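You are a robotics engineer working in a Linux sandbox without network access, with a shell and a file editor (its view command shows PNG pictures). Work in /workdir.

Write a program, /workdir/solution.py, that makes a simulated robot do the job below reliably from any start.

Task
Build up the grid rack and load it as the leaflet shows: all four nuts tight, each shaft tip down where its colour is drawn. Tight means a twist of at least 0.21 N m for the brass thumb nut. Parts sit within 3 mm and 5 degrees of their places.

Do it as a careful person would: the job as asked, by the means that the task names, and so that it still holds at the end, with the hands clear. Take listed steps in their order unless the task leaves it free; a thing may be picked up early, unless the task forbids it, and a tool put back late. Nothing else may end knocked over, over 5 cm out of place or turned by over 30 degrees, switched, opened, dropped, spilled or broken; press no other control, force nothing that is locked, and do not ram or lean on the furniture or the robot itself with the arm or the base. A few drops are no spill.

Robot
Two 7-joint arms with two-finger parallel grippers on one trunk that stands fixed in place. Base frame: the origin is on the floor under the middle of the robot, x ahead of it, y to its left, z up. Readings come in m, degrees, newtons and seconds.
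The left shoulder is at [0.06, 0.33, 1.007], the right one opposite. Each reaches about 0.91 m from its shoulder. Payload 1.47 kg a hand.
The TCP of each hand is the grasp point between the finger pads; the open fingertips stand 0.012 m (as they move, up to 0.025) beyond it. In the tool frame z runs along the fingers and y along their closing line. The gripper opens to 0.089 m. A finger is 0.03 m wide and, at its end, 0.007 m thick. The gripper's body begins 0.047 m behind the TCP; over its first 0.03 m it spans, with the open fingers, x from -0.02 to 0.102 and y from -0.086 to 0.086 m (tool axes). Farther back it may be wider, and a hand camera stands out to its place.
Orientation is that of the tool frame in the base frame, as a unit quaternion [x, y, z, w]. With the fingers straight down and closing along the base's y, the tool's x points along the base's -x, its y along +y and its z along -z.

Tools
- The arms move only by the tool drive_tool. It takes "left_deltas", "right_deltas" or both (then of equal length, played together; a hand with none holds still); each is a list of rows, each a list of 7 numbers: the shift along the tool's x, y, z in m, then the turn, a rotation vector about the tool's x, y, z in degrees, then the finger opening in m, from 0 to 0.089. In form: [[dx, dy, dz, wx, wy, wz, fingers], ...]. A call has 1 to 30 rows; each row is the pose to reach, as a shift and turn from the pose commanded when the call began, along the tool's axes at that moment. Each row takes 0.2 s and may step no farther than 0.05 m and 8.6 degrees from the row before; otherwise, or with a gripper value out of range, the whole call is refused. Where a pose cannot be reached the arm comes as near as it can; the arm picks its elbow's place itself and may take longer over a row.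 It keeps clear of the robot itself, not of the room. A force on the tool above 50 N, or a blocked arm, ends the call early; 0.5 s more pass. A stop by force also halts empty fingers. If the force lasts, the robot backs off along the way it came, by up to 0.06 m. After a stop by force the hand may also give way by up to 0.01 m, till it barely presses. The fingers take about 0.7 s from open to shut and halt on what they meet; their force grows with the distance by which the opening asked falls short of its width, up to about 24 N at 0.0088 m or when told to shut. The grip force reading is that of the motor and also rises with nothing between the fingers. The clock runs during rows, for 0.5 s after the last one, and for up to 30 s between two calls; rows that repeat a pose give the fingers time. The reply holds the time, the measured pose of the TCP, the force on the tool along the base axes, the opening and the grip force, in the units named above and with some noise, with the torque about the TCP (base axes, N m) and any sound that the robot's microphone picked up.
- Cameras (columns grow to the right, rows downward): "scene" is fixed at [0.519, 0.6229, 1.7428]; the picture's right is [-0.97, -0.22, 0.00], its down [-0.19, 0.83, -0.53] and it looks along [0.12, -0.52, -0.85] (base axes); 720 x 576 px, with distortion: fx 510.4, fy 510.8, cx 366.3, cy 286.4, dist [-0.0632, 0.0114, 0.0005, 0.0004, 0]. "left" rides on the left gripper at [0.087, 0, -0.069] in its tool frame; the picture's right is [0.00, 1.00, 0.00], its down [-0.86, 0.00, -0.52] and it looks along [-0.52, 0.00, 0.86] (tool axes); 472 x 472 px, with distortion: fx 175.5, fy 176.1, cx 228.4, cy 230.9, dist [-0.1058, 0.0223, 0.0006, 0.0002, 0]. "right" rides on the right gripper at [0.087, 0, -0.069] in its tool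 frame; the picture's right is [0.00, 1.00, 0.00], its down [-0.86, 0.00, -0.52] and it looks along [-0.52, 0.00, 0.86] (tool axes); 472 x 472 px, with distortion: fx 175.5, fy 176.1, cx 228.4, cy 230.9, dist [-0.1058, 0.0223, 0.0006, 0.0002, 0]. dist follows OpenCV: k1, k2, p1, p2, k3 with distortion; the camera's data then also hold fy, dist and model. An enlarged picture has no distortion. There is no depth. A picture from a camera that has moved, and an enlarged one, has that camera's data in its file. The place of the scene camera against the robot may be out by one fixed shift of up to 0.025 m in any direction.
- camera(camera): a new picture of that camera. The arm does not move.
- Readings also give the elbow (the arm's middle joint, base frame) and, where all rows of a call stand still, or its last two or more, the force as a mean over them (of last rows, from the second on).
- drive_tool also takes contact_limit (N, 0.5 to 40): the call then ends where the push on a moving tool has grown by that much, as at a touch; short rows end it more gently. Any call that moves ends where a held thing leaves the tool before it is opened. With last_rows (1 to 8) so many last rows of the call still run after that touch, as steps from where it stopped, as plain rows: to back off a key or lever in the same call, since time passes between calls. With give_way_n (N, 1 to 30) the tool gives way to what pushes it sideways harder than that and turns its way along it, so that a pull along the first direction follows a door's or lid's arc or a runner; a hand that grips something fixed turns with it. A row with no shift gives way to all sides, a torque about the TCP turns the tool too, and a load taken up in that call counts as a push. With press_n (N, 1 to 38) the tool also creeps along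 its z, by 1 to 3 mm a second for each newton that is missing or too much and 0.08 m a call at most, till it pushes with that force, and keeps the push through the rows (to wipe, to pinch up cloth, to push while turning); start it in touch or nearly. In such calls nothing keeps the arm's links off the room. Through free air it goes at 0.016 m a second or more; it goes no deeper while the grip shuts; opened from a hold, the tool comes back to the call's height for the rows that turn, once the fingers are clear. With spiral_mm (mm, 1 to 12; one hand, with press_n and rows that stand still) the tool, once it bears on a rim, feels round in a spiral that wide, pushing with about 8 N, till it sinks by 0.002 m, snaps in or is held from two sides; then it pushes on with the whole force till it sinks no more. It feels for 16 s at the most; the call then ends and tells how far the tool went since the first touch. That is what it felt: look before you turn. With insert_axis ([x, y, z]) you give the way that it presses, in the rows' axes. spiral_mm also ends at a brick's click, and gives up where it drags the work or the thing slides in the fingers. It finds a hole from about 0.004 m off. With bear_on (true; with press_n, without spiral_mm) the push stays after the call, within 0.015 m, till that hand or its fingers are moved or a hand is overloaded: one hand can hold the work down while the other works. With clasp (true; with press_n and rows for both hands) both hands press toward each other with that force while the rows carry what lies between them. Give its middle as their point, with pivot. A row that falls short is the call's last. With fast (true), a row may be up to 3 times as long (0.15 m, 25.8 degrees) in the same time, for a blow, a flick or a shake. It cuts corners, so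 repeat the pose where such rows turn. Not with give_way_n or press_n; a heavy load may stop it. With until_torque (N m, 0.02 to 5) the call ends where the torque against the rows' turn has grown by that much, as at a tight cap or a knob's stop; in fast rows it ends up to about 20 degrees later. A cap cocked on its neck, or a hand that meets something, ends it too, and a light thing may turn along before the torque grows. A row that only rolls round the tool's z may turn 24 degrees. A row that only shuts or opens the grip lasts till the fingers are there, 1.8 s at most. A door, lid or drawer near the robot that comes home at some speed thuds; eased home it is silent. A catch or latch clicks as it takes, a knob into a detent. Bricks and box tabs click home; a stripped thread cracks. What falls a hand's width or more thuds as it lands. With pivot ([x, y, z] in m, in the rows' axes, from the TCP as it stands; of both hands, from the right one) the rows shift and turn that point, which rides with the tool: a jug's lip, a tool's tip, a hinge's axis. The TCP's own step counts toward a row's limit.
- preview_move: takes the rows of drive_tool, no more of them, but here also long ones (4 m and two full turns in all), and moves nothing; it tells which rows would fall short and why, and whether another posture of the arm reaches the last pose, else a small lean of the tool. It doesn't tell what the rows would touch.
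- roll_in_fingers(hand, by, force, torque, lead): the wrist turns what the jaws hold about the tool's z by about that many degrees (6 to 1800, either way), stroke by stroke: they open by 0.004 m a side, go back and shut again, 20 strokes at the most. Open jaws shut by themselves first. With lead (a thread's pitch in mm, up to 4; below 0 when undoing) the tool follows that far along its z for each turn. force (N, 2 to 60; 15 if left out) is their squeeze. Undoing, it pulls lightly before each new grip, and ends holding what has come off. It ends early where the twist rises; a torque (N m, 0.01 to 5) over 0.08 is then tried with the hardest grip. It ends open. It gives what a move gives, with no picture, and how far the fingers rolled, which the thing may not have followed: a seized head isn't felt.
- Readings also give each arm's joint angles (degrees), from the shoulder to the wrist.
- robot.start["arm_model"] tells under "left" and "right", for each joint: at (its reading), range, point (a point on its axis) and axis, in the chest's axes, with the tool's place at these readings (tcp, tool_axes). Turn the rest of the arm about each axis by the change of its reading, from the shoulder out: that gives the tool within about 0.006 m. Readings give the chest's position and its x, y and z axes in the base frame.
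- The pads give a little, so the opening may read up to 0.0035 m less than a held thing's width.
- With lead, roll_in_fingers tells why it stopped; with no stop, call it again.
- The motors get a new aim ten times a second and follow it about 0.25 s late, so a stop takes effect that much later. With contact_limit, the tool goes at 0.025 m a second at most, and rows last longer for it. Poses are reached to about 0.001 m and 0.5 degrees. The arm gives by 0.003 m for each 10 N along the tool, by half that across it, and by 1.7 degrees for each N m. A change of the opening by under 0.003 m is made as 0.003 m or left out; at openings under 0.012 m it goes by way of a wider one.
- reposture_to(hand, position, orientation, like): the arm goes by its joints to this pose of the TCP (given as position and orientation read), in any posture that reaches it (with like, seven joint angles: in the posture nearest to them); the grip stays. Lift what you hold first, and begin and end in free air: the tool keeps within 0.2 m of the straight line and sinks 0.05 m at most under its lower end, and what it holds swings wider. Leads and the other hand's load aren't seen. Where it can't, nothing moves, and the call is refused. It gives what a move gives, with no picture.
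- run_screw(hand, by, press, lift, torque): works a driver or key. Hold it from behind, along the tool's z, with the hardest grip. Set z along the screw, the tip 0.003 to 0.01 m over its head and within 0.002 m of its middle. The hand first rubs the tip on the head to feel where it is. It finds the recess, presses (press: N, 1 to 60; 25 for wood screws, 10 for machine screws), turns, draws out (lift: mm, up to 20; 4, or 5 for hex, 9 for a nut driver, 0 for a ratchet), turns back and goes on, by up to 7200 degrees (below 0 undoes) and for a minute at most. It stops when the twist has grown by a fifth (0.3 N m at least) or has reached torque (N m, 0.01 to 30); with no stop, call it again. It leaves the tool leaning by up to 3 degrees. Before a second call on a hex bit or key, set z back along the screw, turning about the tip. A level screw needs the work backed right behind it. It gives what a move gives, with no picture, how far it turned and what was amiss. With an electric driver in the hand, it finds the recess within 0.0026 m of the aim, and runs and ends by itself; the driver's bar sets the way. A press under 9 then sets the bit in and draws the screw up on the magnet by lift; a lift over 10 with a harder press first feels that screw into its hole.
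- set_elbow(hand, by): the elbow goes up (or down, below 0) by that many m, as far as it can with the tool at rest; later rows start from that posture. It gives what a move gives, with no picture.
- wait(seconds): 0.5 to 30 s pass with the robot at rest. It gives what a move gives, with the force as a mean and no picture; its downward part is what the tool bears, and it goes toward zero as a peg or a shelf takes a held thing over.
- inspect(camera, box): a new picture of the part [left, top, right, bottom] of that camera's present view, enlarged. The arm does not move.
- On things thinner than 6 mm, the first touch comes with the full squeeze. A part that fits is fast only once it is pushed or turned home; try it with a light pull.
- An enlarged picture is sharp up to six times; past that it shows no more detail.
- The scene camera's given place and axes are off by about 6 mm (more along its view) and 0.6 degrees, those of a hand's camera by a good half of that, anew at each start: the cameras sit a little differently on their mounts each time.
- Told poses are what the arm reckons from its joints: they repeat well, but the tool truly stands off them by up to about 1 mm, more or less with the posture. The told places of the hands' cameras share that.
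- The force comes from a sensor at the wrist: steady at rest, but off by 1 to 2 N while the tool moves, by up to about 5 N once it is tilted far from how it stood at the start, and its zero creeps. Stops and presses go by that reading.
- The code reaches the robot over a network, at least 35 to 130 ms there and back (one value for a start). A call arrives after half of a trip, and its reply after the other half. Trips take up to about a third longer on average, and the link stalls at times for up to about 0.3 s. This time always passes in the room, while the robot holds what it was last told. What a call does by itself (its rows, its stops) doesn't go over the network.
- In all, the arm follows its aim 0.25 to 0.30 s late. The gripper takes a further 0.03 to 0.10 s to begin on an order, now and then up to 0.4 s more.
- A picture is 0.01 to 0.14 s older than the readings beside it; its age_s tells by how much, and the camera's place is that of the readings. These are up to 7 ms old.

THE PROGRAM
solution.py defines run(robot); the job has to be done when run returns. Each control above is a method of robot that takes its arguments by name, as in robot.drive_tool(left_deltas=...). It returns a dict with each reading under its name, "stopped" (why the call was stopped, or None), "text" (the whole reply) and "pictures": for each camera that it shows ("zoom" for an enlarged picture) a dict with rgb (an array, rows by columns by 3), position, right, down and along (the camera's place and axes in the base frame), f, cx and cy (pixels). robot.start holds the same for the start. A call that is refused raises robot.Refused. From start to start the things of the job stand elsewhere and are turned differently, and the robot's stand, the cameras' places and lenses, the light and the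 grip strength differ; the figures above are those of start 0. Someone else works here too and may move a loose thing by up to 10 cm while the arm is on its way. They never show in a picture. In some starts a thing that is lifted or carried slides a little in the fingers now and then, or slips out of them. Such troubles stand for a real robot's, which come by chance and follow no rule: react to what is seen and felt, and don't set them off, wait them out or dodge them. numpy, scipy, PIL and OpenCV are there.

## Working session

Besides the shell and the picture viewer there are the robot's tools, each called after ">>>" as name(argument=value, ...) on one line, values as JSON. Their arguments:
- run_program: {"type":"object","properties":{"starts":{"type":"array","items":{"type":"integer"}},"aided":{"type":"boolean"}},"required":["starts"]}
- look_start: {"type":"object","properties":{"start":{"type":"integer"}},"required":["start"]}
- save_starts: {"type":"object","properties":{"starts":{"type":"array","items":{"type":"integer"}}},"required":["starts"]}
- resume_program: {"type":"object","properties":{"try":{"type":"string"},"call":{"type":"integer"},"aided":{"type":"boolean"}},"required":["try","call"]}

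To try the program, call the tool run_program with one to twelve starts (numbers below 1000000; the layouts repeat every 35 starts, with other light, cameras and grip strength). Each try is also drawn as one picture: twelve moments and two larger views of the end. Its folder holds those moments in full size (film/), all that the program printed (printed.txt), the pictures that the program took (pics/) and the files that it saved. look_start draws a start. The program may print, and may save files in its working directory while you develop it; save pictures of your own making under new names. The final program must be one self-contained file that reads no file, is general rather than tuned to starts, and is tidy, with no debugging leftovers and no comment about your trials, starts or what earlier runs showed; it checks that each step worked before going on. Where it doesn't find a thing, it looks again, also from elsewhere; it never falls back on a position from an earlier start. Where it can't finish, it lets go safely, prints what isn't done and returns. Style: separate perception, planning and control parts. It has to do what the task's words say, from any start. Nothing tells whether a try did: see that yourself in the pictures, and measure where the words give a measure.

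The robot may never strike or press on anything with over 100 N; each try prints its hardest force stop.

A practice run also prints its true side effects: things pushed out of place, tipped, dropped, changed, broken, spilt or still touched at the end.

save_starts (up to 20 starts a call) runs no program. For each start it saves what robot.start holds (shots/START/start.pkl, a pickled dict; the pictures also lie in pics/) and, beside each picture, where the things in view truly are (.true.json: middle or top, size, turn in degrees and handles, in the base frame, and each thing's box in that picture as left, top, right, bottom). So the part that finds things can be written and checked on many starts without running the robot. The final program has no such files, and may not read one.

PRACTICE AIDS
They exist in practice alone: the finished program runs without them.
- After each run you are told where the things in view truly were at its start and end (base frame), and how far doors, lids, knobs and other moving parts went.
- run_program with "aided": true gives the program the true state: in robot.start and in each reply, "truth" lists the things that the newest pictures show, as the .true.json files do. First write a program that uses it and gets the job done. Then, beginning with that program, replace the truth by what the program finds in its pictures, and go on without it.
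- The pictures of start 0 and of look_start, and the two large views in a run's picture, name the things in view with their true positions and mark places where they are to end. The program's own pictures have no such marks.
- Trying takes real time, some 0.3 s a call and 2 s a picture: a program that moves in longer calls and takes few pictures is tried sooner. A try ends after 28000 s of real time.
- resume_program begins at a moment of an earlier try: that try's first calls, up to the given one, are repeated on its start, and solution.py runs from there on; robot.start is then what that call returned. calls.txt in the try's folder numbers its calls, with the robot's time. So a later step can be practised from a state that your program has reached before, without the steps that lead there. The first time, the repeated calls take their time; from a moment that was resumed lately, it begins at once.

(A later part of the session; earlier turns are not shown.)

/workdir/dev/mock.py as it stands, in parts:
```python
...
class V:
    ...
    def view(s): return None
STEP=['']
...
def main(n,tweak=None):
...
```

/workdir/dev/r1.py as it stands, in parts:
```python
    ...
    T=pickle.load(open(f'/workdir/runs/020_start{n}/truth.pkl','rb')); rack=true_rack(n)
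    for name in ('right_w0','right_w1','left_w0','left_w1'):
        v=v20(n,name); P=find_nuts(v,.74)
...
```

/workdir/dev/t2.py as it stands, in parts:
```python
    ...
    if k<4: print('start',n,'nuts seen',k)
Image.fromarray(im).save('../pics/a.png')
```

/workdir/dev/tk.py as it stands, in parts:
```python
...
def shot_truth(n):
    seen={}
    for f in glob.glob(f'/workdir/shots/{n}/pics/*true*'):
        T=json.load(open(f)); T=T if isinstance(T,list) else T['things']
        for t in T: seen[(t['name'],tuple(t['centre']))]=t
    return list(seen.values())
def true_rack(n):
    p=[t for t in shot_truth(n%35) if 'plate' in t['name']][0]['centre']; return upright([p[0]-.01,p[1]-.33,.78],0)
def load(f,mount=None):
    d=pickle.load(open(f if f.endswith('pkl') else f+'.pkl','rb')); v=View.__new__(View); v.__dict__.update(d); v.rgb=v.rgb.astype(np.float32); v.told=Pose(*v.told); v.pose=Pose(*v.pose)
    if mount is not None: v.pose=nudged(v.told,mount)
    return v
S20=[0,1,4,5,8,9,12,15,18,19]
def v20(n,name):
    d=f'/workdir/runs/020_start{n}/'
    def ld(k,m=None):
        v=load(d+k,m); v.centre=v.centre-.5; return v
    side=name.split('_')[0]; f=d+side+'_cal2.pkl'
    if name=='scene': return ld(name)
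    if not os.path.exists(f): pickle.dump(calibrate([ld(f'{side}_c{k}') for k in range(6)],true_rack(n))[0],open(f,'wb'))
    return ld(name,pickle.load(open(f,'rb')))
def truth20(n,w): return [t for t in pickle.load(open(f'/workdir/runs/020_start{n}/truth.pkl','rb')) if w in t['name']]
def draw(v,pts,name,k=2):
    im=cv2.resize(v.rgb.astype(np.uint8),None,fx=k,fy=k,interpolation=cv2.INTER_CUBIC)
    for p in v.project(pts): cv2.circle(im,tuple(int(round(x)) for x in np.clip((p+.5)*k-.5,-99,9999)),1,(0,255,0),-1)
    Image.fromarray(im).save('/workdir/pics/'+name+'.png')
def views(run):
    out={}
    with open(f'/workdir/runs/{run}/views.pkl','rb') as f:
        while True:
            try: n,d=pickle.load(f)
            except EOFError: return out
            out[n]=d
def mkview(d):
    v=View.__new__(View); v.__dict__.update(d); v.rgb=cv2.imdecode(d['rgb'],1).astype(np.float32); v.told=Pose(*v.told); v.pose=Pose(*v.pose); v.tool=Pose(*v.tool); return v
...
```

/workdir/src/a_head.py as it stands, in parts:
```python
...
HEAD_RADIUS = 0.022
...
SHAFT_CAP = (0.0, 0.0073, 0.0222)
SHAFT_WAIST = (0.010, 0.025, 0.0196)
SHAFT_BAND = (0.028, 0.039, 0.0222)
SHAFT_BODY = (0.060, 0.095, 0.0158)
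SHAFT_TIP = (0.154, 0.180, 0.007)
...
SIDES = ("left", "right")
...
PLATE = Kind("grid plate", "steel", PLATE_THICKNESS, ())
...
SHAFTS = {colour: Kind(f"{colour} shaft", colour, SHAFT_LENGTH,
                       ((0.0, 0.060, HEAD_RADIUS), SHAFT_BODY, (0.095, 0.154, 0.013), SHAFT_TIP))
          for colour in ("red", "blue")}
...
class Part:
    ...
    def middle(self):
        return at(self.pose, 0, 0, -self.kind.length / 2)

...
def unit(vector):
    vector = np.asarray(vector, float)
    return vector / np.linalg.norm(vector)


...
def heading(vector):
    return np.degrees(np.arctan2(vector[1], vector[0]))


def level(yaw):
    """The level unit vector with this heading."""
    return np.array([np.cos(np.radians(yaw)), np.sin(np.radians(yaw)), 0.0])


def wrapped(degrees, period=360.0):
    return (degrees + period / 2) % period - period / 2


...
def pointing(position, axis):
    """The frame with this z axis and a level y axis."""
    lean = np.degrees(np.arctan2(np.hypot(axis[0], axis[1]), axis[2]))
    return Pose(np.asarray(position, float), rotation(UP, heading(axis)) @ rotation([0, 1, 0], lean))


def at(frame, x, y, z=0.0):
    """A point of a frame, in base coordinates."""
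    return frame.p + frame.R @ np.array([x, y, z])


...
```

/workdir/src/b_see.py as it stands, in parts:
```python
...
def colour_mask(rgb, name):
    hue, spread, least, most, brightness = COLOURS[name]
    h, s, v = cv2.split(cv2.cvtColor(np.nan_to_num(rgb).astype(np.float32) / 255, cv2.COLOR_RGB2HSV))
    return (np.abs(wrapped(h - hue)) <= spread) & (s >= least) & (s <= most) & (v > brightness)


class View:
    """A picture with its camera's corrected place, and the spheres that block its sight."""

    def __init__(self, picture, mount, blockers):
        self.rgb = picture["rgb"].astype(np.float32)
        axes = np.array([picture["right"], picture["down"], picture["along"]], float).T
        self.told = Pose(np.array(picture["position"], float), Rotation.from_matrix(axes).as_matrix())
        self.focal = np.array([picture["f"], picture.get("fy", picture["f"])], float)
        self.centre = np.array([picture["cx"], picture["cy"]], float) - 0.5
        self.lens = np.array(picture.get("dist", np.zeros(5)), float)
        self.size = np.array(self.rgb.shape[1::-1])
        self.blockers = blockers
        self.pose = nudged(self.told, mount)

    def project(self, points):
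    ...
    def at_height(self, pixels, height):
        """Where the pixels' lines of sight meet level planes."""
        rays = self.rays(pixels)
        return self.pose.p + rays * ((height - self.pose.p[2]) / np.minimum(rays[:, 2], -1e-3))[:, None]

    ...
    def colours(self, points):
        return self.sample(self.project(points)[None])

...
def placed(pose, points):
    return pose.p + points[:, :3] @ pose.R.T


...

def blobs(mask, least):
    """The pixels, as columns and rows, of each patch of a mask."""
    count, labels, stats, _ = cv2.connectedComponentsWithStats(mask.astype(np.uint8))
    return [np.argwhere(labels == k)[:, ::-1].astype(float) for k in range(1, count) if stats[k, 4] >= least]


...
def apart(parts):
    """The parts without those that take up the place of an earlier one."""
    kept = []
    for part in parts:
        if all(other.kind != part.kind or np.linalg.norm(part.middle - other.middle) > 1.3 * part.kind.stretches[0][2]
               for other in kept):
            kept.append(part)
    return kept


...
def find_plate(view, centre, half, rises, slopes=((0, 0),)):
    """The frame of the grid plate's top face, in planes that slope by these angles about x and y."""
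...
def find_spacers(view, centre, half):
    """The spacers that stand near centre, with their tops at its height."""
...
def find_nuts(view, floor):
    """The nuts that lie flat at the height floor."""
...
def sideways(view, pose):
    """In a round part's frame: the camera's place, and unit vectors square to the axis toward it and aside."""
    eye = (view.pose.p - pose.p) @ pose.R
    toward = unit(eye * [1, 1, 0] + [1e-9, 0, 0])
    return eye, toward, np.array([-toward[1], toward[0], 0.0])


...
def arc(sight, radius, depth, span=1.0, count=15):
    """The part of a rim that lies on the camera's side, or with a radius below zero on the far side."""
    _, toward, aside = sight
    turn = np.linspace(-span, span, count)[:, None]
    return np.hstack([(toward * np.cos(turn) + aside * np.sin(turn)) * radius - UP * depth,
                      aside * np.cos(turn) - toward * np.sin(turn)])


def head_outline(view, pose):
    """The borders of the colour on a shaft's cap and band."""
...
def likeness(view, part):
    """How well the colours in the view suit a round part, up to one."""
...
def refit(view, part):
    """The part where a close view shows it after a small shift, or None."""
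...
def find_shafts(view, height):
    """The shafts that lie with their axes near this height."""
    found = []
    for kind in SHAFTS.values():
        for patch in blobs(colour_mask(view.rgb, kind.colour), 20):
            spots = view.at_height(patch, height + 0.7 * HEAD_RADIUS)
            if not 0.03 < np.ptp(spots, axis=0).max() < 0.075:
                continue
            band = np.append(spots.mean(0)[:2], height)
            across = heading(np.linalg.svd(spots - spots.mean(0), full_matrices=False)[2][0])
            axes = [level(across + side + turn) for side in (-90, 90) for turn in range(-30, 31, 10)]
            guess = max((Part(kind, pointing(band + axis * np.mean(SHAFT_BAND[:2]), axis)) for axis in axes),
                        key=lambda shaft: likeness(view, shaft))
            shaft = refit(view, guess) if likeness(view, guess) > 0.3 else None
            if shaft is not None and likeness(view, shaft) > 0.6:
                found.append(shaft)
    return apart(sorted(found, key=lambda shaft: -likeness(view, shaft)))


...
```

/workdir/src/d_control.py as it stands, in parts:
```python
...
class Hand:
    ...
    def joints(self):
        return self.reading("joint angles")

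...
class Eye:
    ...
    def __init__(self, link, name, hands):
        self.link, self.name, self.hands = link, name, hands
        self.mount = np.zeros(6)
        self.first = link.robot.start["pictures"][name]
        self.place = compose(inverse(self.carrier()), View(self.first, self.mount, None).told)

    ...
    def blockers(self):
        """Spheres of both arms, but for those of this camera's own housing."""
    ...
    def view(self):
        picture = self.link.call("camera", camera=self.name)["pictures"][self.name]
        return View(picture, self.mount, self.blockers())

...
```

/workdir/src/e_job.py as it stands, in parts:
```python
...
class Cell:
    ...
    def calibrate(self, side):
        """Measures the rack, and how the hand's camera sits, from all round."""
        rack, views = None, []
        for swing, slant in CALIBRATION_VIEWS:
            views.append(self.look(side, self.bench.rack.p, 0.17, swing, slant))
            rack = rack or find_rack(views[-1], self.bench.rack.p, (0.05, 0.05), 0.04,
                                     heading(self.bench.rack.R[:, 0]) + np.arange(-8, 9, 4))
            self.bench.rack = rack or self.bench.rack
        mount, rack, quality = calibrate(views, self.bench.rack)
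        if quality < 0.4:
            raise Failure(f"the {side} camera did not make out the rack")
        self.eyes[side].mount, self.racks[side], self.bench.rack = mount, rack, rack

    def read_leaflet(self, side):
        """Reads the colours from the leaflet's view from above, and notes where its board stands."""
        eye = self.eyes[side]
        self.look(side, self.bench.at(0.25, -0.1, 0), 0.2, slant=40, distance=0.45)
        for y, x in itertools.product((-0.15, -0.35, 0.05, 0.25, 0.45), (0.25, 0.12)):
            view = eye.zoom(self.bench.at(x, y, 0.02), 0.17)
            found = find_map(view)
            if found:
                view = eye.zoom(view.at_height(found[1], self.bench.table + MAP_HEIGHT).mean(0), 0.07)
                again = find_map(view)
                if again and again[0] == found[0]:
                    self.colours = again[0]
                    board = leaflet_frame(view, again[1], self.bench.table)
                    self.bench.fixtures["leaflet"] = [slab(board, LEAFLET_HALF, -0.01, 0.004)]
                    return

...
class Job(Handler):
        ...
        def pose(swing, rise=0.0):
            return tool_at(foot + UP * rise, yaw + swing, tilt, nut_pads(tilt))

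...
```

```bash
cd /workdir && cat > dev/r2.py <<'EOF'
exec(open('/workdir/dev/tk.py').read())
import sys
for run in sys.argv[1:]:
    V=views(run); out=[]
    for n,d in V.items():
        a=d.get('args')
        if n>80: break
        if d['rgb'] is None: continue
        v=mkview(d)
        if not a or abs(a[1]-.27)>1e-6: continue
        T=d['truth']; mid=a[0]; y=mid[1]-true_rack(int(run.split('start')[1])).p[1]
        P=find_nuts(v,.74)
        if y<-.1: P+=find_shafts(v,.78)
        if y>.1:
            P+=find_spacers(v,np.append(mid[:2],.74+.112),(.27,.27))
            pl=find_plate(v,np.append(mid[:2],.74),(.15,.15),[.025]); P+=[Part(PLATE,pl)] if pl is not None else []
        out.append('#%d'%n)
        for p in P:
            c=[t for t in T if p.kind.name.split()[-1] in t['name'] and (p.kind.colour not in SHAFTS or p.kind.colour in t['name'])]
            e=min([np.linalg.norm(np.array(t['centre'])-p.middle) for t in c]+[9])
            out.append('%s%.0f'%(p.kind.name[0],e*1e3)+('(%.2f)'%likeness(v,p) if p.kind.colour in SHAFTS else ''))
    print(run,' '.join(out))
EOF
python3 - <<'EOF'
exec(open('/workdir/dev/tk.py').read())
V=views('022_start0'); d=V[list(V)[10]]; print(d.keys(), list(V)[:30])
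EOF
ls runs/022_start0; grep -n "inspect\|camera" runs/022_start0/log.txt | head -30
```

```text
dict_keys(['rgb', 'told', 'focal', 'centre', 'lens', 'size', 'blockers', 'pose', 'tool']) [1, 6, 8, 10, 12, 14, 16, 18, 20, 22, 23, 24, 25, 26, 31, 35, 37, 39, 41, 43, 45, 47, 51, 57, 58, 65, 69, 75, 76, 82]
calls.txt
film
film.png
log.txt
pics
printed.txt
solution.py
views.pkl
2:#1 camera {'camera': 'scene'}
8:#6 inspect {'camera': 'right', 'box': [143, 116, 311, 285]}
11:#8 inspect {'camera': 'right', 'box': [143, 156, 311, 324]}
13:#10 inspect {'camera': 'right', 'box': [150, 94, 322, 265]}
15:#12 inspect {'camera': 'right', 'box': [140, 81, 315, 255]}
17:#14 inspect {'camera': 'right', 'box': [132, 92, 304, 264]}
19:#16 inspect {'camera': 'right', 'box': [144, 157, 311, 325]}
22:#18 inspect {'camera': 'right', 'box': [108, 50, 348, 289]}
25:#20 inspect {'camera': 'right', 'box': [107, 48, 347, 288]}
29:#22 inspect {'camera': 'right', 'box': [147, 100, 306, 259]}
30:#23 inspect {'camera': 'right', 'box': [174, 107, 317, 251]}
31:#24 inspect {'camera': 'right', 'box': [146, 142, 311, 307]}
32:#25 inspect {'camera': 'right', 'box': [253, 128, 402, 276]}
33:#26 inspect {'camera': 'right', 'box': [275, 161, 336, 222]}
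39:#31 inspect {'camera': 'left', 'box': [143, 116, 312, 284]}
44:#35 inspect {'camera': 'left', 'box': [145, 157, 312, 325]}
46:#37 inspect {'camera': 'left', 'box': [142, 97, 314, 268]}
48:#39 inspect {'camera': 'left', 'box': [140, 81, 315, 255]}
50:#41 inspect {'camera': 'left', 'box': [142, 97, 314, 269]}
52:#43 inspect {'camera': 'left', 'box': [144, 158, 311, 325]}
55:#45 inspect {'camera': 'left', 'box': [107, 48, 350, 290]}
58:#47 inspect {'camera': 'left', 'box': [107, 46, 350, 289]}
67:#51 inspect {'camera': 'left', 'box': [188, 255, 268, 334]}
75:#57 inspect {'camera': 'left', 'box': [199, 232, 258, 291]}
77:#58 inspect {'camera': 'left', 'box': [187, 254, 269, 336]}
87:#65 inspect {'camera': 'left', 'box': [199, 268, 260, 329]}
94:#69 inspect {'camera': 'left', 'box': [189, 254, 268, 333]}
102:#75 inspect {'camera': 'left', 'box': [199, 231, 258, 290]}
104:#76 inspect {'camera': 'left', 'box': [188, 256, 269, 338]}
113:#82 inspect {'camera': 'left', 'box': [199, 267, 260, 328]}
```

```bash
cd /workdir && cat > dev/r2.py <<'EOF'
exec(open('/workdir/dev/tk.py').read())
import sys,re
def scanviews(run):
    out=[]
    for l in open(f'/workdir/runs/{run}/log.txt'):
        m=re.match(r"#(\d+) inspect \{'camera': '(\w+)', 'box': \[(\d+), (\d+), (\d+)",l)
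        if m and int(m[1])<70 and int(m[5])-int(m[3])>225: out.append((int(m[1]),m[2]))
    return out[:4]
def rep(v,P,T):
    out=[]
    for p in P:
        c=[t for t in T if p.kind.name.split()[-1] in t['name'] and (p.kind.colour not in SHAFTS or p.kind.colour in t['name'])]
        e=min([np.linalg.norm(np.array(t['centre'])-p.middle) for t in c]+[9])
        out.append('%s%.0f'%(p.kind.name[0],e*1e3)+('(%.2f)'%likeness(v,p) if p.kind.colour in SHAFTS else ''))
    return ' '.join(out)
for run in '021_start0 021_start12 021_start2 022_start0 022_start12 022_start15 022_start3 022_start5 022_start6'.split():
    V=views(run); s=int(run.split('start')[1]); T=shot_truth(s); sv=scanviews(run); rack=true_rack(s)
    v=mkview(V[sv[1][0]]); print(run,rep(v,find_shafts(v,.78),T),end=' | ')
    v=mkview(V[sv[3][0]]); mid=at(rack,-.02,.32,-.03); print(rep(v,find_spacers(v,np.append(mid[:2],.74+.112),(.27,.27)),T))
for n in S20:
    T=pickle.load(open(f'/workdir/runs/020_start{n}/truth.pkl','rb')); v=v20(n,'right_w1'); print(n,rep(v,find_shafts(v,.78),T))
EOF
python3 dev/r2.py
```

```text
021_start0 b1(1.00) b1(1.00) b1(1.00) r0(0.98) r2(0.92) r2(0.81) | s0 s1 s2 s0
021_start12 r2(1.00) b2(1.00) b2(1.00) b2(0.99) r2(0.97) r2(0.74) b146(0.62) | s2 s2 s1 s1
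021_start2 b2(1.00) b3(0.99) r2(0.99) b2(0.99) r1(0.93) r1(0.75) b145(0.62) | s2 s1 s2 s1
022_start0 b1(1.00) b1(1.00) b1(1.00) r1(0.99) r1(0.96) r2(0.93) | s1 s1 s2 s1
022_start12 b2(1.00) b2(0.99) b2(0.99) r2(0.98) r2(0.97) r2(0.75) r146(0.61) b146(0.61) | s1 s1 s1 s1
022_start15 b0(1.00) b0(1.00) b0(0.99) r0(0.99) r1(0.95) r0(0.86) b145(0.64) | s1 s0 s1 s1
022_start3 r2(1.00) b2(1.00) b2(1.00) b2(1.00) r2(0.92) r3(0.76) b143(0.72) r144(0.70) b143(0.70) | s2 s2 s2 s2
022_start5 r1(0.81) r2(0.81) b1(0.77) b1(0.76) b1(0.74) r143(0.66) b144(0.64) r144(0.64) b144(0.61) | s2 s2 s2 s2
022_start6 b2(1.00) b2(0.99) r1(0.98) b2(0.97) r2(0.93) r1(0.71) | s1 s1 s1 s1
0 b3(0.96) b2(0.92) b2(0.85) r2(0.76) r1(0.74)
1 b0(0.99) r1(0.90) r3(0.89) b2(0.88) b1(0.85) b145(0.74) r145(0.66) b144(0.62) r2(0.60)
4 r1(0.88) b2(0.87) b1(0.87) r1(0.87) b1(0.87) r144(0.69) b143(0.67) b144(0.67) b144(0.62) r144(0.61) r144(0.61)
5 r2(0.81) r2(0.78) r143(0.77) r143(0.76) r143(0.64) r2(0.63) b1(0.61) b142(0.61)
8 b1(0.93) b3(0.88) r1(0.86) r1(0.81) b3(0.76)
9 b2(0.99) b1(0.95) b2(0.95) r2(0.93) r1(0.91) r146(0.75) r7(0.75) b145(0.71) b145(0.66) b145(0.62) r145(0.60)
12 b3(0.98) b3(0.96) r3(0.95) r3(0.92) b5(0.81) r3(0.74) b146(0.67) r146(0.67) b147(0.66) b147(0.64) r147(0.61)
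15 b1(0.97) b1(0.94) b1(0.91) r1(0.90) r2(0.84) r4(0.68) b144(0.60)
18 b1(0.95) r2(0.94) b3(0.92) r2(0.87) b1(0.86) r143(0.75) r144(0.74) r140(0.72) b142(0.71) r1(0.69) b142(0.63) b142(0.62)
19 r2(0.98) r2(0.93) b4(0.93) b1(0.89) b2(0.84) r2(0.68) b144(0.60)
```

```bash
cd /workdir && cat > dev/r3.py <<'EOF'
exec(open('/workdir/dev/r2.py').read().split("for run in")[0])
def comps(view,part):
    sight=sideways(view,part.pose)
    def share(colour,top,bottom,radius):
        points=np.vstack([arc(sight,radius,depth,.9,5) for depth in np.linspace(top,bottom,7)[1:-1]])
        c=view.colours(placed(part.pose,points)); return '%.2f'%colour_mask(c,colour).mean()+(str(np.nanmedian(c[0],0).round()) if colour=='steel' else '')
    return [share(part.kind.colour,*s) for s in (SHAFT_BAND,SHAFT_CAP,SHAFT_WAIST,SHAFT_BODY)]+[share('steel',*s) for s in (SHAFT_WAIST,SHAFT_BODY,SHAFT_TIP)]
ims=[]
for run in '022_start5','022_start3':
    V=views(run); s=int(run.split('start')[1]); T=shot_truth(s); sv=scanviews(run)
    v=mkview(V[sv[1][0]]); ims.append(v.rgb.astype(np.uint8))
    for p in find_shafts(v,.78): print(rep(v,[p],T),p.middle.round(3),*comps(v,p))
Image.fromarray(np.hstack(ims)).save('pics/a.png'); print(ims[0].shape)
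EOF
python3 dev/r3.py
```

```text
r1(0.81) [ 0.659 -0.19   0.78 ] 1.00 1.00 0.00 0.00 0.00[120. 102.  95.] 0.20[135. 116. 106.] 0.56[179. 158. 149.]
r2(0.81) [ 0.659 -0.366  0.78 ] 1.00 1.00 0.00 0.00 0.12[155. 133. 123.] 0.36[179. 158. 149.] 0.40[158. 139. 129.]
b1(0.77) [ 0.659 -0.248  0.78 ] 1.00 0.88 0.00 0.00 0.04[124. 105.  97.] 0.40[147. 126. 117.] 0.32[158. 137. 127.]
b1(0.76) [ 0.659 -0.307  0.78 ] 1.00 0.92 0.00 0.00 0.20[157. 136. 125.] 0.24[165. 143. 133.] 0.32[162. 143. 134.]
b1(0.74) [ 0.659 -0.422  0.78 ] 1.00 0.96 0.00 0.00 0.00[119. 101.  93.] 0.20[142. 121. 110.] 0.16[144. 124. 114.]
r143(0.66) [ 0.803 -0.363  0.78 ] 0.64 1.00 0.00 0.00 0.12[155. 133. 123.] 0.32[72. 77. 63.] 0.40[77. 83. 69.]
b144(0.64) [ 0.804 -0.247  0.78 ] 0.60 1.00 0.00 0.00 0.20[145. 124. 115.] 0.52[76. 82. 68.] 0.16[76. 84. 69.]
r144(0.64) [ 0.804 -0.193  0.78 ] 0.60 1.00 0.00 0.00 0.00[119. 100.  94.] 0.36[77. 84. 69.] 0.28[77. 84. 69.]
b144(0.61) [ 0.804 -0.306  0.78 ] 0.60 1.00 0.00 0.00 0.20[159. 137. 126.] 0.24[71. 76. 63.] 0.20[73. 80. 66.]
r2(1.00) [ 0.658 -0.316  0.78 ] 1.00 1.00 0.00 0.00 1.00[171. 167. 167.] 1.00[226. 220. 223.] 1.00[210. 208. 208.]
b2(1.00) [ 0.659 -0.2    0.78 ] 1.00 1.00 0.00 0.00 0.92[132. 128. 130.] 1.00[151. 147. 146.] 1.00[191. 189. 189.]
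b2(1.00) [ 0.659 -0.258  0.78 ] 1.00 1.00 0.00 0.00 0.96[170. 166. 166.] 1.00[168. 164. 165.] 1.00[164. 162. 162.]
b2(1.00) [ 0.658 -0.374  0.78 ] 1.00 1.00 0.00 0.00 0.80[122. 118. 119.] 1.00[190. 185. 184.] 1.00[205. 201. 201.]
r2(0.92) [ 0.659 -0.141  0.78 ] 1.00 0.92 0.00 0.00 0.84[123. 121. 122.] 0.84[123. 117. 119.] 0.80[180. 177. 178.]
r3(0.76) [ 0.658 -0.428  0.78 ] 0.80 0.60 0.00 0.00 0.60[120. 117. 117.] 0.88[199. 194. 195.] 0.84[140. 139. 139.]
b143(0.72) [ 0.803 -0.257  0.78 ] 0.64 1.00 0.00 0.00 1.00[170. 166. 166.] 0.08[76. 93. 84.] 1.00[195. 189. 183.]
r144(0.70) [ 0.804 -0.143  0.78 ] 0.60 1.00 0.00 0.00 0.80[123. 121. 122.] 0.04[ 86. 105.  95.] 1.00[203. 196. 189.]
b143(0.70) [ 0.803 -0.2    0.78 ] 0.60 1.00 0.00 0.00 0.92[131. 128. 130.] 0.04[ 84. 104.  93.] 1.00[199. 191. 184.]
(472, 472, 3)
```

View /workdir/pics/a.png

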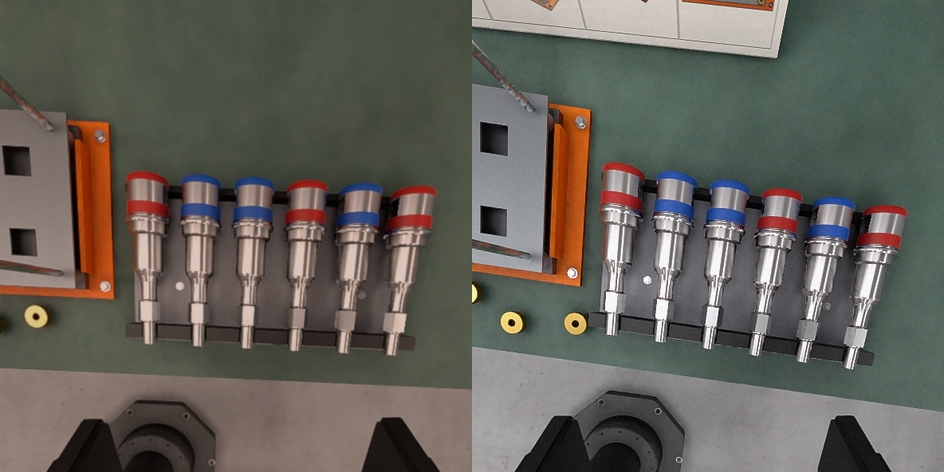

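```bash
cd /workdir && cat > dev/r4.py <<'EOF'
exec(open('/workdir/dev/tk.py').read())
P=np.array([(x,y,0) for x in (-.07,0,.07) for y in (-.04,.04)]+[(0,y,0) for y in (-.11,-.08,0,.08,.11)])
for n in S20:
    r=true_rack(n); o=[]
    for s in SIDES:
        c=np.array([np.nanmedian(v20(n,f'{s}_c{k}').colours(placed(r,P))[0],0) for k in range(6)])
        t=c/c.mean(1,keepdims=True); o+=[c.mean().round(),np.median(t,0).round(3),t.std(0).max().round(3)]
    print(n,*o)
EOF
python3 dev/r4.py
```

```text
0 166.0 [0.967 1.    1.034] 0.002 180.0 [0.965 0.998 1.037] 0.003
1 137.0 [0.983 1.001 1.015] 0.006 132.0 [0.986 1.003 1.01 ] 0.003
4 153.0 [0.975 0.992 1.033] 0.004 164.0 [1.003 1.002 0.994] 0.003
5 144.0 [1.007 0.999 0.993] 0.003 133.0 [1.087 0.982 0.931] 0.003
8 155.0 [0.988 1.014 0.998] 0.003 163.0 [0.986 1.008 1.007] 0.003
9 142.0 [0.998 0.993 1.008] 0.003 149.0 [0.99  0.999 1.011] 0.004
12 137.0 [0.99  1.001 1.01 ] 0.006 137.0 [0.988 0.994 1.017] 0.003
15 170.0 [0.975 1.011 1.014] 0.002 166.0 [0.982 1.008 1.011] 0.003
18 158.0 [0.962 1.016 1.022] 0.002 155.0 [1.007 1.003 0.99 ] 0.002
19 132.0 [1.018 1.003 0.98 ] 0.002 141.0 [0.993 1.028 0.978] 0.002
```

```bash
cd /workdir && python3 - <<'EOF'
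import re
p='src/b_see.py'; s=open(p).read()
s=s.replace('''    """A picture with its camera's corrected place, and the spheres that block its sight."""

    def __init__(self, picture, mount, blockers):
        self.rgb = picture["rgb"].astype(np.float32)
''','''    """A picture with its camera's place and colour cast corrected, and the spheres that block its sight."""

    def __init__(self, picture, mount=np.zeros(6), cast=1.0, blockers=None):
        self.rgb = (picture["rgb"] / cast).astype(np.float32)
''')
s=s.replace('''def blobs(mask, least):''','''def colour_cast(views, rack):
    """How one camera tints what is grey, from the rack's lower plate."""
    spots = placed(rack, np.array([(x, y, 0.0) for x in (-0.07, 0.0, 0.07) for y in (-0.04, 0.04)]))
    colours = np.vstack([view.colours(spots)[0] for view in views])
    return np.nanmedian(colours / (colours.mean(1, keepdims=True) + 1), axis=0)


def blobs(mask, least):''')
s=s.replace('''    kept = []
    for part in parts:
        if all(other.kind != part.kind or np.linalg.norm(part.middle - other.middle) > 1.3 * part.kind.stretches[0][2]
               for other in kept):
''','''    def core(part):
        return at(part.pose, 0, 0, -part.kind.stretches[0][1] / 2)

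    kept = []
    for part in parts:
        if all(other.kind != part.kind or np.linalg.norm(core(part) - core(other)) > 1.5 * part.kind.stretches[0][2]
               for other in kept):
''')
open(p,'w').write(s)
p='src/d_control.py'; s=open(p).read()
s=s.replace('''        self.mount = np.zeros(6)
''','''        self.mount, self.cast = np.zeros(6), 1.0
''')
s=s.replace("View(self.first, self.mount, None).told","View(self.first).told").replace("View(self.first, self.mount, None)","View(self.first)").replace("View(picture, self.mount, self.blockers())","View(picture, self.mount, self.cast, self.blockers())")
open(p,'w').write(s)
p='src/e_job.py'; s=open(p).read()
s=s.replace('''        self.eyes[side].mount, self.racks[side], self.bench.rack = mount, rack, rack
''','''        eye = self.eyes[side]
        eye.mount, eye.cast = mount, eye.cast * colour_cast(views, rack)
        self.racks[side] = self.bench.rack = rack
''')
open(p,'w').write(s)
s=open('dev/y.py').read().replace("v.rgb.astype(np.uint8)","v.rgb.clip(0,255).astype(np.uint8)"); open('dev/y.py','w').write(s)
EOF
cat >> dev/tk.py <<'EOF'
import re
_c={}
def balanced(run,V,n):
    side=[m[2] for l in open(f'/workdir/runs/{run}/log.txt') for m in [re.match(r"#(\d+) (?:inspect|camera) \{'camera': '(\w+)'",l)] if m and int(m[1])==n][0]
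    if (run,side) not in _c:
        ks=[int(m[1]) for l in open(f'/workdir/runs/{run}/log.txt') for m in [re.match(r"#(\d+) inspect \{'camera': '%s'"%side,l)] if m][:6]
        _c[run,side]=colour_cast([mkview(V[k]) for k in ks],true_rack(int(run.split('start')[1])))
    v=mkview(V[n]); v.rgb=(v.rgb/_c[run,side]).astype(np.float32); return v
_v20=v20
def v20(n,name):
    v=_v20(n,name); side=name.split('_')[0]
    if (n,side) not in _c: _c[n,side]=colour_cast([_v20(n,f'{side}_c{k}') for k in range(6)],true_rack(n))
    v.rgb=(v.rgb/_c[n,side]).astype(np.float32); return v
EOF
sed -i 's/mkview(V\[sv\[\([13]\)\]\[0\]\])/balanced(run,V,sv[\1][0])/' dev/r2.py dev/r3.py; python3 dev/r2.py
```

```text
021_start0 r2(0.99) b2(0.99) b1(0.99) b1(0.99) r2(0.95) r4(0.79) | s0 s1 s2 s0
021_start12 b2(1.00) b2(1.00) b2(0.99) r2(0.98) r2(0.97) r2(0.75) | s2 s2 s1 s1
021_start2 b2(1.00) b3(1.00) b2(1.00) r2(0.99) r1(0.94) r1(0.76) | s2 s1 s2 s1
022_start0 b1(1.00) b0(1.00) r1(0.99) b1(0.99) r2(0.95) r2(0.84) | s1 s1 s2 s1
022_start12 b2(1.00) b2(0.99) b2(0.99) r2(0.99) r2(0.97) r1(0.70) | s1 s1 s1 s1
022_start15 b1(1.00) b1(0.99) r0(0.99) r1(0.99) b2(0.98) r0(0.97) | s1 s0 s1 s1
022_start3 r3(1.00) b2(1.00) b2(1.00) b2(0.99) r2(0.93) r3(0.75) | s2 s2 s2 s2
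022_start5 b1(1.00) b1(1.00) b1(0.99) r2(0.98) r1(0.95) r3(0.74) | s2 s2 s2 s2
022_start6 b2(0.98) b2(0.98) b2(0.97) r1(0.96) r2(0.95) r2(0.75) | s1 s1 s1 s1
0 b6(0.86) b1(0.86) r1(0.85) b1(0.82) r2(0.81) r143(0.64)
1 b0(0.99) b0(0.96) r2(0.94) r3(0.90) r2(0.87) b1(0.84)
4 b1(0.89) r1(0.89) b1(0.88) b1(0.87) r1(0.86)
5 b1(0.95) r1(0.94) b1(0.90) r3(0.89) b1(0.88) r142(0.77)
8 b3(0.92) r0(0.92) b1(0.91) r1(0.84) b3(0.77) r140(0.68)
9 b2(0.99) b1(0.95) r2(0.93) r1(0.92) b2(0.92) r6(0.78)
12 r3(0.97) b3(0.96) b3(0.92) r3(0.91) b5(0.81) r2(0.75)
15 b1(0.92) b1(0.92) r1(0.91) r1(0.89) b1(0.88) r3(0.74)
18 b1(0.95) r2(0.94) b3(0.93) r2(0.91) b1(0.88) r2(0.87)
19 b3(0.98) r2(0.95) r2(0.95) b0(0.90) b1(0.86) r2(0.65)
```

```bash
cd /workdir && cat > dev/r3.py <<'EOF'
exec(open('/workdir/dev/r2.py').read().split("for run in")[0])
ims=[]
L=[]
for run in '022_start12','022_start5':
    V=views(run); sv=scanviews(run); L.append(balanced(run,V,sv[1][0]))
L+=[v20(5,'right_w1'),v20(4,'right_w1')]
for v in L:
    P=find_shafts(v,.78); p=min(P,key=lambda p:p.middle[1]); print(p.middle,p.pose.R[:,2],likeness(v,p))
    s=sideways(v,p.pose)
    pts=np.vstack([placed(p.pose,head_outline(v,p.pose))])
    draw(v,pts,'a',5); im=np.array(Image.open('pics/a.png')); c=(v.project(at(p.pose,0,0,-.05))*5).astype(int); im=np.pad(im,((250,250),(250,250),(0,0)))
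    ims.append(im[c[1]+30:c[1]+470,c[0]+90:c[0]+410])
Image.fromarray(np.hstack(ims)).save('pics/a.png')
EOF
python3 dev/r3.py
```

```text
[ 0.6613 -0.4304  0.78  ] [0.9903 0.1388 0.    ] 0.704
[ 0.6583 -0.4774  0.78  ] [0.9953 0.0969 0.    ] 0.74
[ 0.802  -0.4795  0.78  ] [-0.9988  0.0488  0.    ] 0.768
[ 0.6606 -0.3712  0.78  ] [ 1.     -0.0086  0.    ] 0.8920000000000001
```

View /workdir/pics/a.png

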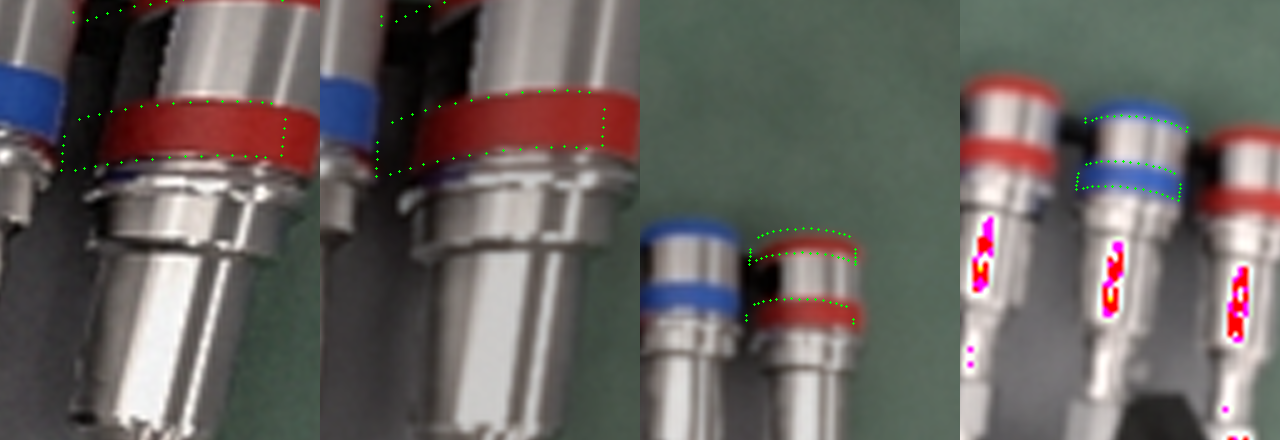

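```bash
cd /workdir && python3 - <<'EOF'
p='src/b_see.py'; s=open(p).read()
old=s[s.index("            spots = view.at_height(patch, height + 0.7 * HEAD_RADIUS)"):s.index("            shaft = refit(view, guess) if likeness")]
new='''            spots = view.at_height(patch, height)
            if not 0.03 < np.ptp(spots, axis=0).max() < 0.08:
                continue
            crossing, sight = spots.mean(0), unit(spots.mean(0) - view.pose.p)
            across = heading(np.linalg.svd(spots - crossing, full_matrices=False)[2][0])
            guesses = []
            for axis in [level(across + side + turn) for side in (-90, 90) for turn in range(-30, 31, 10)]:
                parallax = 0.8 * HEAD_RADIUS * (sight @ axis) / np.linalg.norm(np.cross(sight, axis))
                guesses.append(Part(kind, pointing(crossing + axis * (np.mean(SHAFT_BAND[:2]) - parallax), axis)))
            guess = max(guesses, key=lambda shaft: likeness(view, shaft))
'''
s=s.replace(old,new); open(p,'w').write(s)
s=open('dev/r2.py').read().replace("('(%.2f)'%likeness(v,p) if","('(%.2f %.0f)'%(likeness(v,p),wrapped(heading(p.pose.R[:,2])-min(c,key=lambda t:np.linalg.norm(np.array(t['centre'])-p.middle))['yaw'],180)) if"); open('dev/r2.py','w').write(s)
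s=open('dev/tk.py').read().replace("v.rgb.astype(np.uint8)","v.rgb.clip(0,255).astype(np.uint8)"); open('dev/tk.py','w').write(s)
EOF
python3 dev/r2.py
```

```text
021_start0 r2(0.99 -1) b2(0.99 -1) b1(0.99 -1) b1(0.99 -0) r1(0.98 1) r2(0.95 -1) | s0 s1 s2 s0
021_start12 b2(1.00 -0) b2(1.00 0) b2(0.99 1) r2(0.98 1) r2(0.97 -0) r2(0.95 0) | s2 s2 s1 s1
021_start2 b2(1.00 -1) b3(1.00 0) b2(1.00 0) r2(0.99 -0) r1(0.93 -1) r1(0.92 -1) | s2 s1 s2 s1
022_start0 b1(1.00 0) b0(1.00 1) r1(0.99 -0) b1(0.99 -0) r1(0.98 1) r2(0.95 -1) | s1 s1 s2 s1
022_start12 b2(1.00 -0) b2(1.00 0) b2(0.99 0) r2(0.99 -1) r2(0.97 -1) r1(0.95 -0) | s1 s1 s1 s1
022_start15 b1(1.00 -0) b1(0.99 -0) r0(0.99 0) b2(0.98 -1) r0(0.97 0) r1(0.97 0) | s1 s0 s1 s1
022_start3 r3(1.00 1) b2(1.00 -0) b2(1.00 0) b2(0.99 0) r2(0.97 0) r2(0.93 -1) | s2 s2 s2 s2
022_start5 b1(1.00 -0) b1(1.00 0) b1(0.99 0) r2(0.98 1) r1(0.95 0) r1(0.94 0) | s2 s2 s2 s2
022_start6 b2(0.98 -1) b2(0.98 1) b2(0.98 1) r1(0.97 1) r1(0.96 -0) r3(0.90 2) | s1 s1 s1 s1
0 b4(0.86 -3) b1(0.86 0) r0(0.84 1) r2(0.81 -2) b4(0.80 -3) r2(0.69 2)
1 b0(0.99 -1) b0(0.96 0) r1(0.92 -1) r2(0.90 -1) r1(0.89 3) b3(0.85 2)
4 b1(0.90 -1) b1(0.88 -1) b2(0.86 -2) r1(0.84 1) r1(0.83 0) r2(0.72 3)
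5 b1(0.95 1) r1(0.94 -0) b1(0.91 1) r3(0.90 -2) b1(0.85 -2) r2(0.80 -1)
8 b3(0.92 -3) b1(0.91 2) r0(0.90 1) r1(0.84 -2) r2(0.82 3) b3(0.77 -5)
9 b2(0.99 1) b1(0.94 -1) r2(0.93 1) r1(0.93 -1) b3(0.90 2) r2(0.82 1)
12 r3(0.97 0) b3(0.96 -1) b3(0.92 -3) r3(0.91 -1) r2(0.85 -1) b5(0.81 2)
15 b1(0.92 -1) b1(0.92 -0) r1(0.91 -0) r1(0.89 -2) b1(0.89 1) r141(0.74 -7)
18 b1(0.95 -0) r2(0.94 -1) b3(0.91 4) b1(0.89 0) r1(0.88 0) r1(0.87 1)
19 b3(0.98 1) r2(0.95 0) r2(0.90 -2) b0(0.89 -3) b1(0.87 -1) r2(0.81 1)
```

```bash
cd /workdir && cat > dev/mk1.py <<'EOF'
import sys
exec(open('/workdir/dev/mock.py').read().split("if __name__")[0])
def tweak(J):
    for nm in 'travel','carry','reposture':
        def mk(nm,f):
            def w(h,*a):
                q0=h.joints.round().astype(int); 
                try: r=f(h,*a)
                finally:
                    if any(k in STEP[0] for k in sys.argv[2:]): print('     ',STEP[0],h.side[0],nm,q0.tolist(),'->',h.joints.round().astype(int).tolist(),h.pose.p.round(3),'z',h.pose.R[:,2].round(2),'held' if h.held else '')
                return r
            return w
        setattr(Hand,nm,mk(nm,getattr(Hand,nm)))
main(int(sys.argv[1]),tweak)
EOF
python3 dev/mk1.py 10 1spacer 2spacer 6nut; python3 -c "
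exec(open('/workdir/dev/tk.py').read())
for m in M: print(m.low,m.high,m.zero)"
```

```text
start 10 [0.72 0.03 0.78]
      1spacer r travel [-25, 8, -18, 97, 2, 76, 137] -> [1, -39, -17, 129, -13, 74, 8] [ 0.38  -0.47   1.117] z [ 0.24 -0.09 -0.97] 
      1spacer l reposture [38, -19, -15, 117, -5, 82, -155] -> [54, -3, -30, 111, 137, -29, -127] [0.582 0.242 1.08 ] z [ 0.78 -0.   -0.62] 
      1spacer l travel [38, -19, -15, 117, -5, 81, -155] -> [38, 14, -21, 149, 20, -33, -2] [0.582 0.242 0.883] z [ 0.78  0.   -0.62] 
      1spacer l carry [38, 15, -21, 149, 19, -34, -1] -> [33, 42, -4, 75, 7, 12, -5] [ 0.768 -0.074  1.015] z [ 0.68 -0.39 -0.62] held
      2spacer l reposture [32, 48, -5, 53, 6, 27, -3] -> [-15, -20, 20, 142, 17, 5, -10] [0.582 0.307 1.08 ] z [ 0.78 -0.   -0.62] 
      2spacer l travel [32, 55, -3, 66, 8, 8, -5] -> [-6, 12, 12, 152, 11, -36, -7] [0.582 0.307 0.883] z [ 0.78 -0.   -0.62] 
      2spacer l carry [-6, 13, 12, 152, 11, -36, -7] -> [21, 24, -6, 103, 16, 2, -13] [0.765 0.156 1.015] z [ 0.76 -0.19 -0.62] held
      6nut l travel [31, 17, -8, 86, 3, 57, -2] -> [10, -41, -22, 129, -18, 76, 13] [0.38  0.47  1.117] z [ 0.24  0.09 -0.97] 
      6nut r reposture [1, -39, -17, 129, -13, 74, 8] -> [28, -15, -3, 135, -14, 16, 16] [ 0.547 -0.107  1.08 ] z [ 0.66  0.24 -0.71] 
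      6nut r travel [1, -39, -17, 129, -13, 74, 8] -> [-11, 21, 32, 127, -145, 13, 138] [ 0.547 -0.107  0.816] z [ 0.66  0.24 -0.71] 
      6nut r carry [-11, 28, 33, 127, -150, 19, 140] -> [30, 58, -41, 43, -131, -45, 158] [ 0.762 -0.099  0.956] z [ 0.67  0.22 -0.71] held
   ! 6nut the right hand did not get where it was sent (out of reach)
      6nut r travel [33, 72, -79, 36, -91, -57, 155] -> [38, 69, -79, 47, -91, -57, 148] [ 0.762 -0.099  0.956] z [ 0.67  0.22 -0.71] held
      6nut r carry [33, 72, -79, 36, -91, -57, 155] -> [38, 69, -79, 47, -91, -57, 148] [ 0.762 -0.099  0.956] z [ 0.67  0.22 -0.71] held
   ! 6nut the right hand did not get where it was sent (out of reach)
      6nut r reposture [33, 64, -87, 33, -91, -65, 158] -> [-8, -11, 35, 128, 24, 17, -21] [ 0.568 -0.07   1.08 ] z [ 0.61  0.35 -0.71] held
      6nut r travel [32, 73, -81, 34, -90, -57, 156] -> [0, 36, 31, 136, 18, -35, -30] [ 0.568 -0.07   0.786] z [ 0.61  0.35 -0.71] held
      6nut r carry [32, 73, -81, 34, -90, -57, 156] -> [0, 36, 31, 136, 18, -35, -30] [ 0.568 -0.07   0.786] z [ 0.61  0.35 -0.71] held
      6nut r reposture [-8, -11, 35, 128, 24, 17, -21] -> [27, -13, 0, 119, 0, 54, 0] [ 0.496 -0.106  1.08 ] z [ 0.3   0.16 -0.94] 
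      6nut r travel [0, 30, 33, 137, 20, -31, -29] -> [27, -10, 0, 130, 0, 40, 0] [ 0.496 -0.106  0.998] z [ 0.3   0.16 -0.94] 
      6nut r travel [27, -10, 0, 130, 0, 40, 0] -> [34, -2, -40, 125, 49, 61, -110] [ 0.535 -0.242  0.979] z [ 0.15  0.66 -0.73] 
      6nut r reposture [34, -8, -39, 115, 40, 70, -96] -> [58, -6, 4, 115, -45, 73, 99] [0.408 0.004 1.08 ] z [ 0.63 -0.26 -0.73] 
      6nut r travel [34, -2, -40, 125, 49, 61, -110] -> [58, -1, 3, 125, -50, 62, 110] [0.408 0.004 0.979] z [ 0.63 -0.26 -0.73] 
   found nut [-0.145 -0.096 -0.025] lean 0
      6nut r reposture [58, -6, 4, 115, -45, 73, 99] -> [-9, -11, 36, 128, 24, 17, -21] [ 0.568 -0.07   1.08 ] z [ 0.61  0.35 -0.71] 
      6nut r travel [58, -1, 3, 125, -50, 62, 110] -> [2, 29, 29, 138, 18, -30, -26] [ 0.568 -0.07   0.816] z [ 0.61  0.35 -0.71] 
      6nut r carry [3, 37, 28, 136, 16, -36, -27] -> [24, 31, -6, 98, 13, 7, -10] [ 0.762 -0.099  0.956] z [ 0.67  0.22 -0.71] held
   CLOSE 16shaft left move gap -1 (-1..-1) other 323 [0.761 0.109 0.921]
   CLOSE 16shaft left move gap -1 (-1..22) other 323 [0.761 0.109 0.966]
   done t=748 repostures 17 flipped ['1spacer', '6nut'] picks lllllrrlllrrrrrr cpu 12
[-175. -116. -175.   -3. -175.  -95. -175.] [175. 118. 175. 181. 175. 178. 175.] [  72.27  -27.85  -40.83  117.55  -17.83   84.55 -143.34]
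[-175. -116. -175.   -3. -175.  -95. -175.] [175. 118. 175. 181. 175. 178. 175.] [  38.59  -12.41   -0.52  104.78   -0.28   87.61 -141.87]
```

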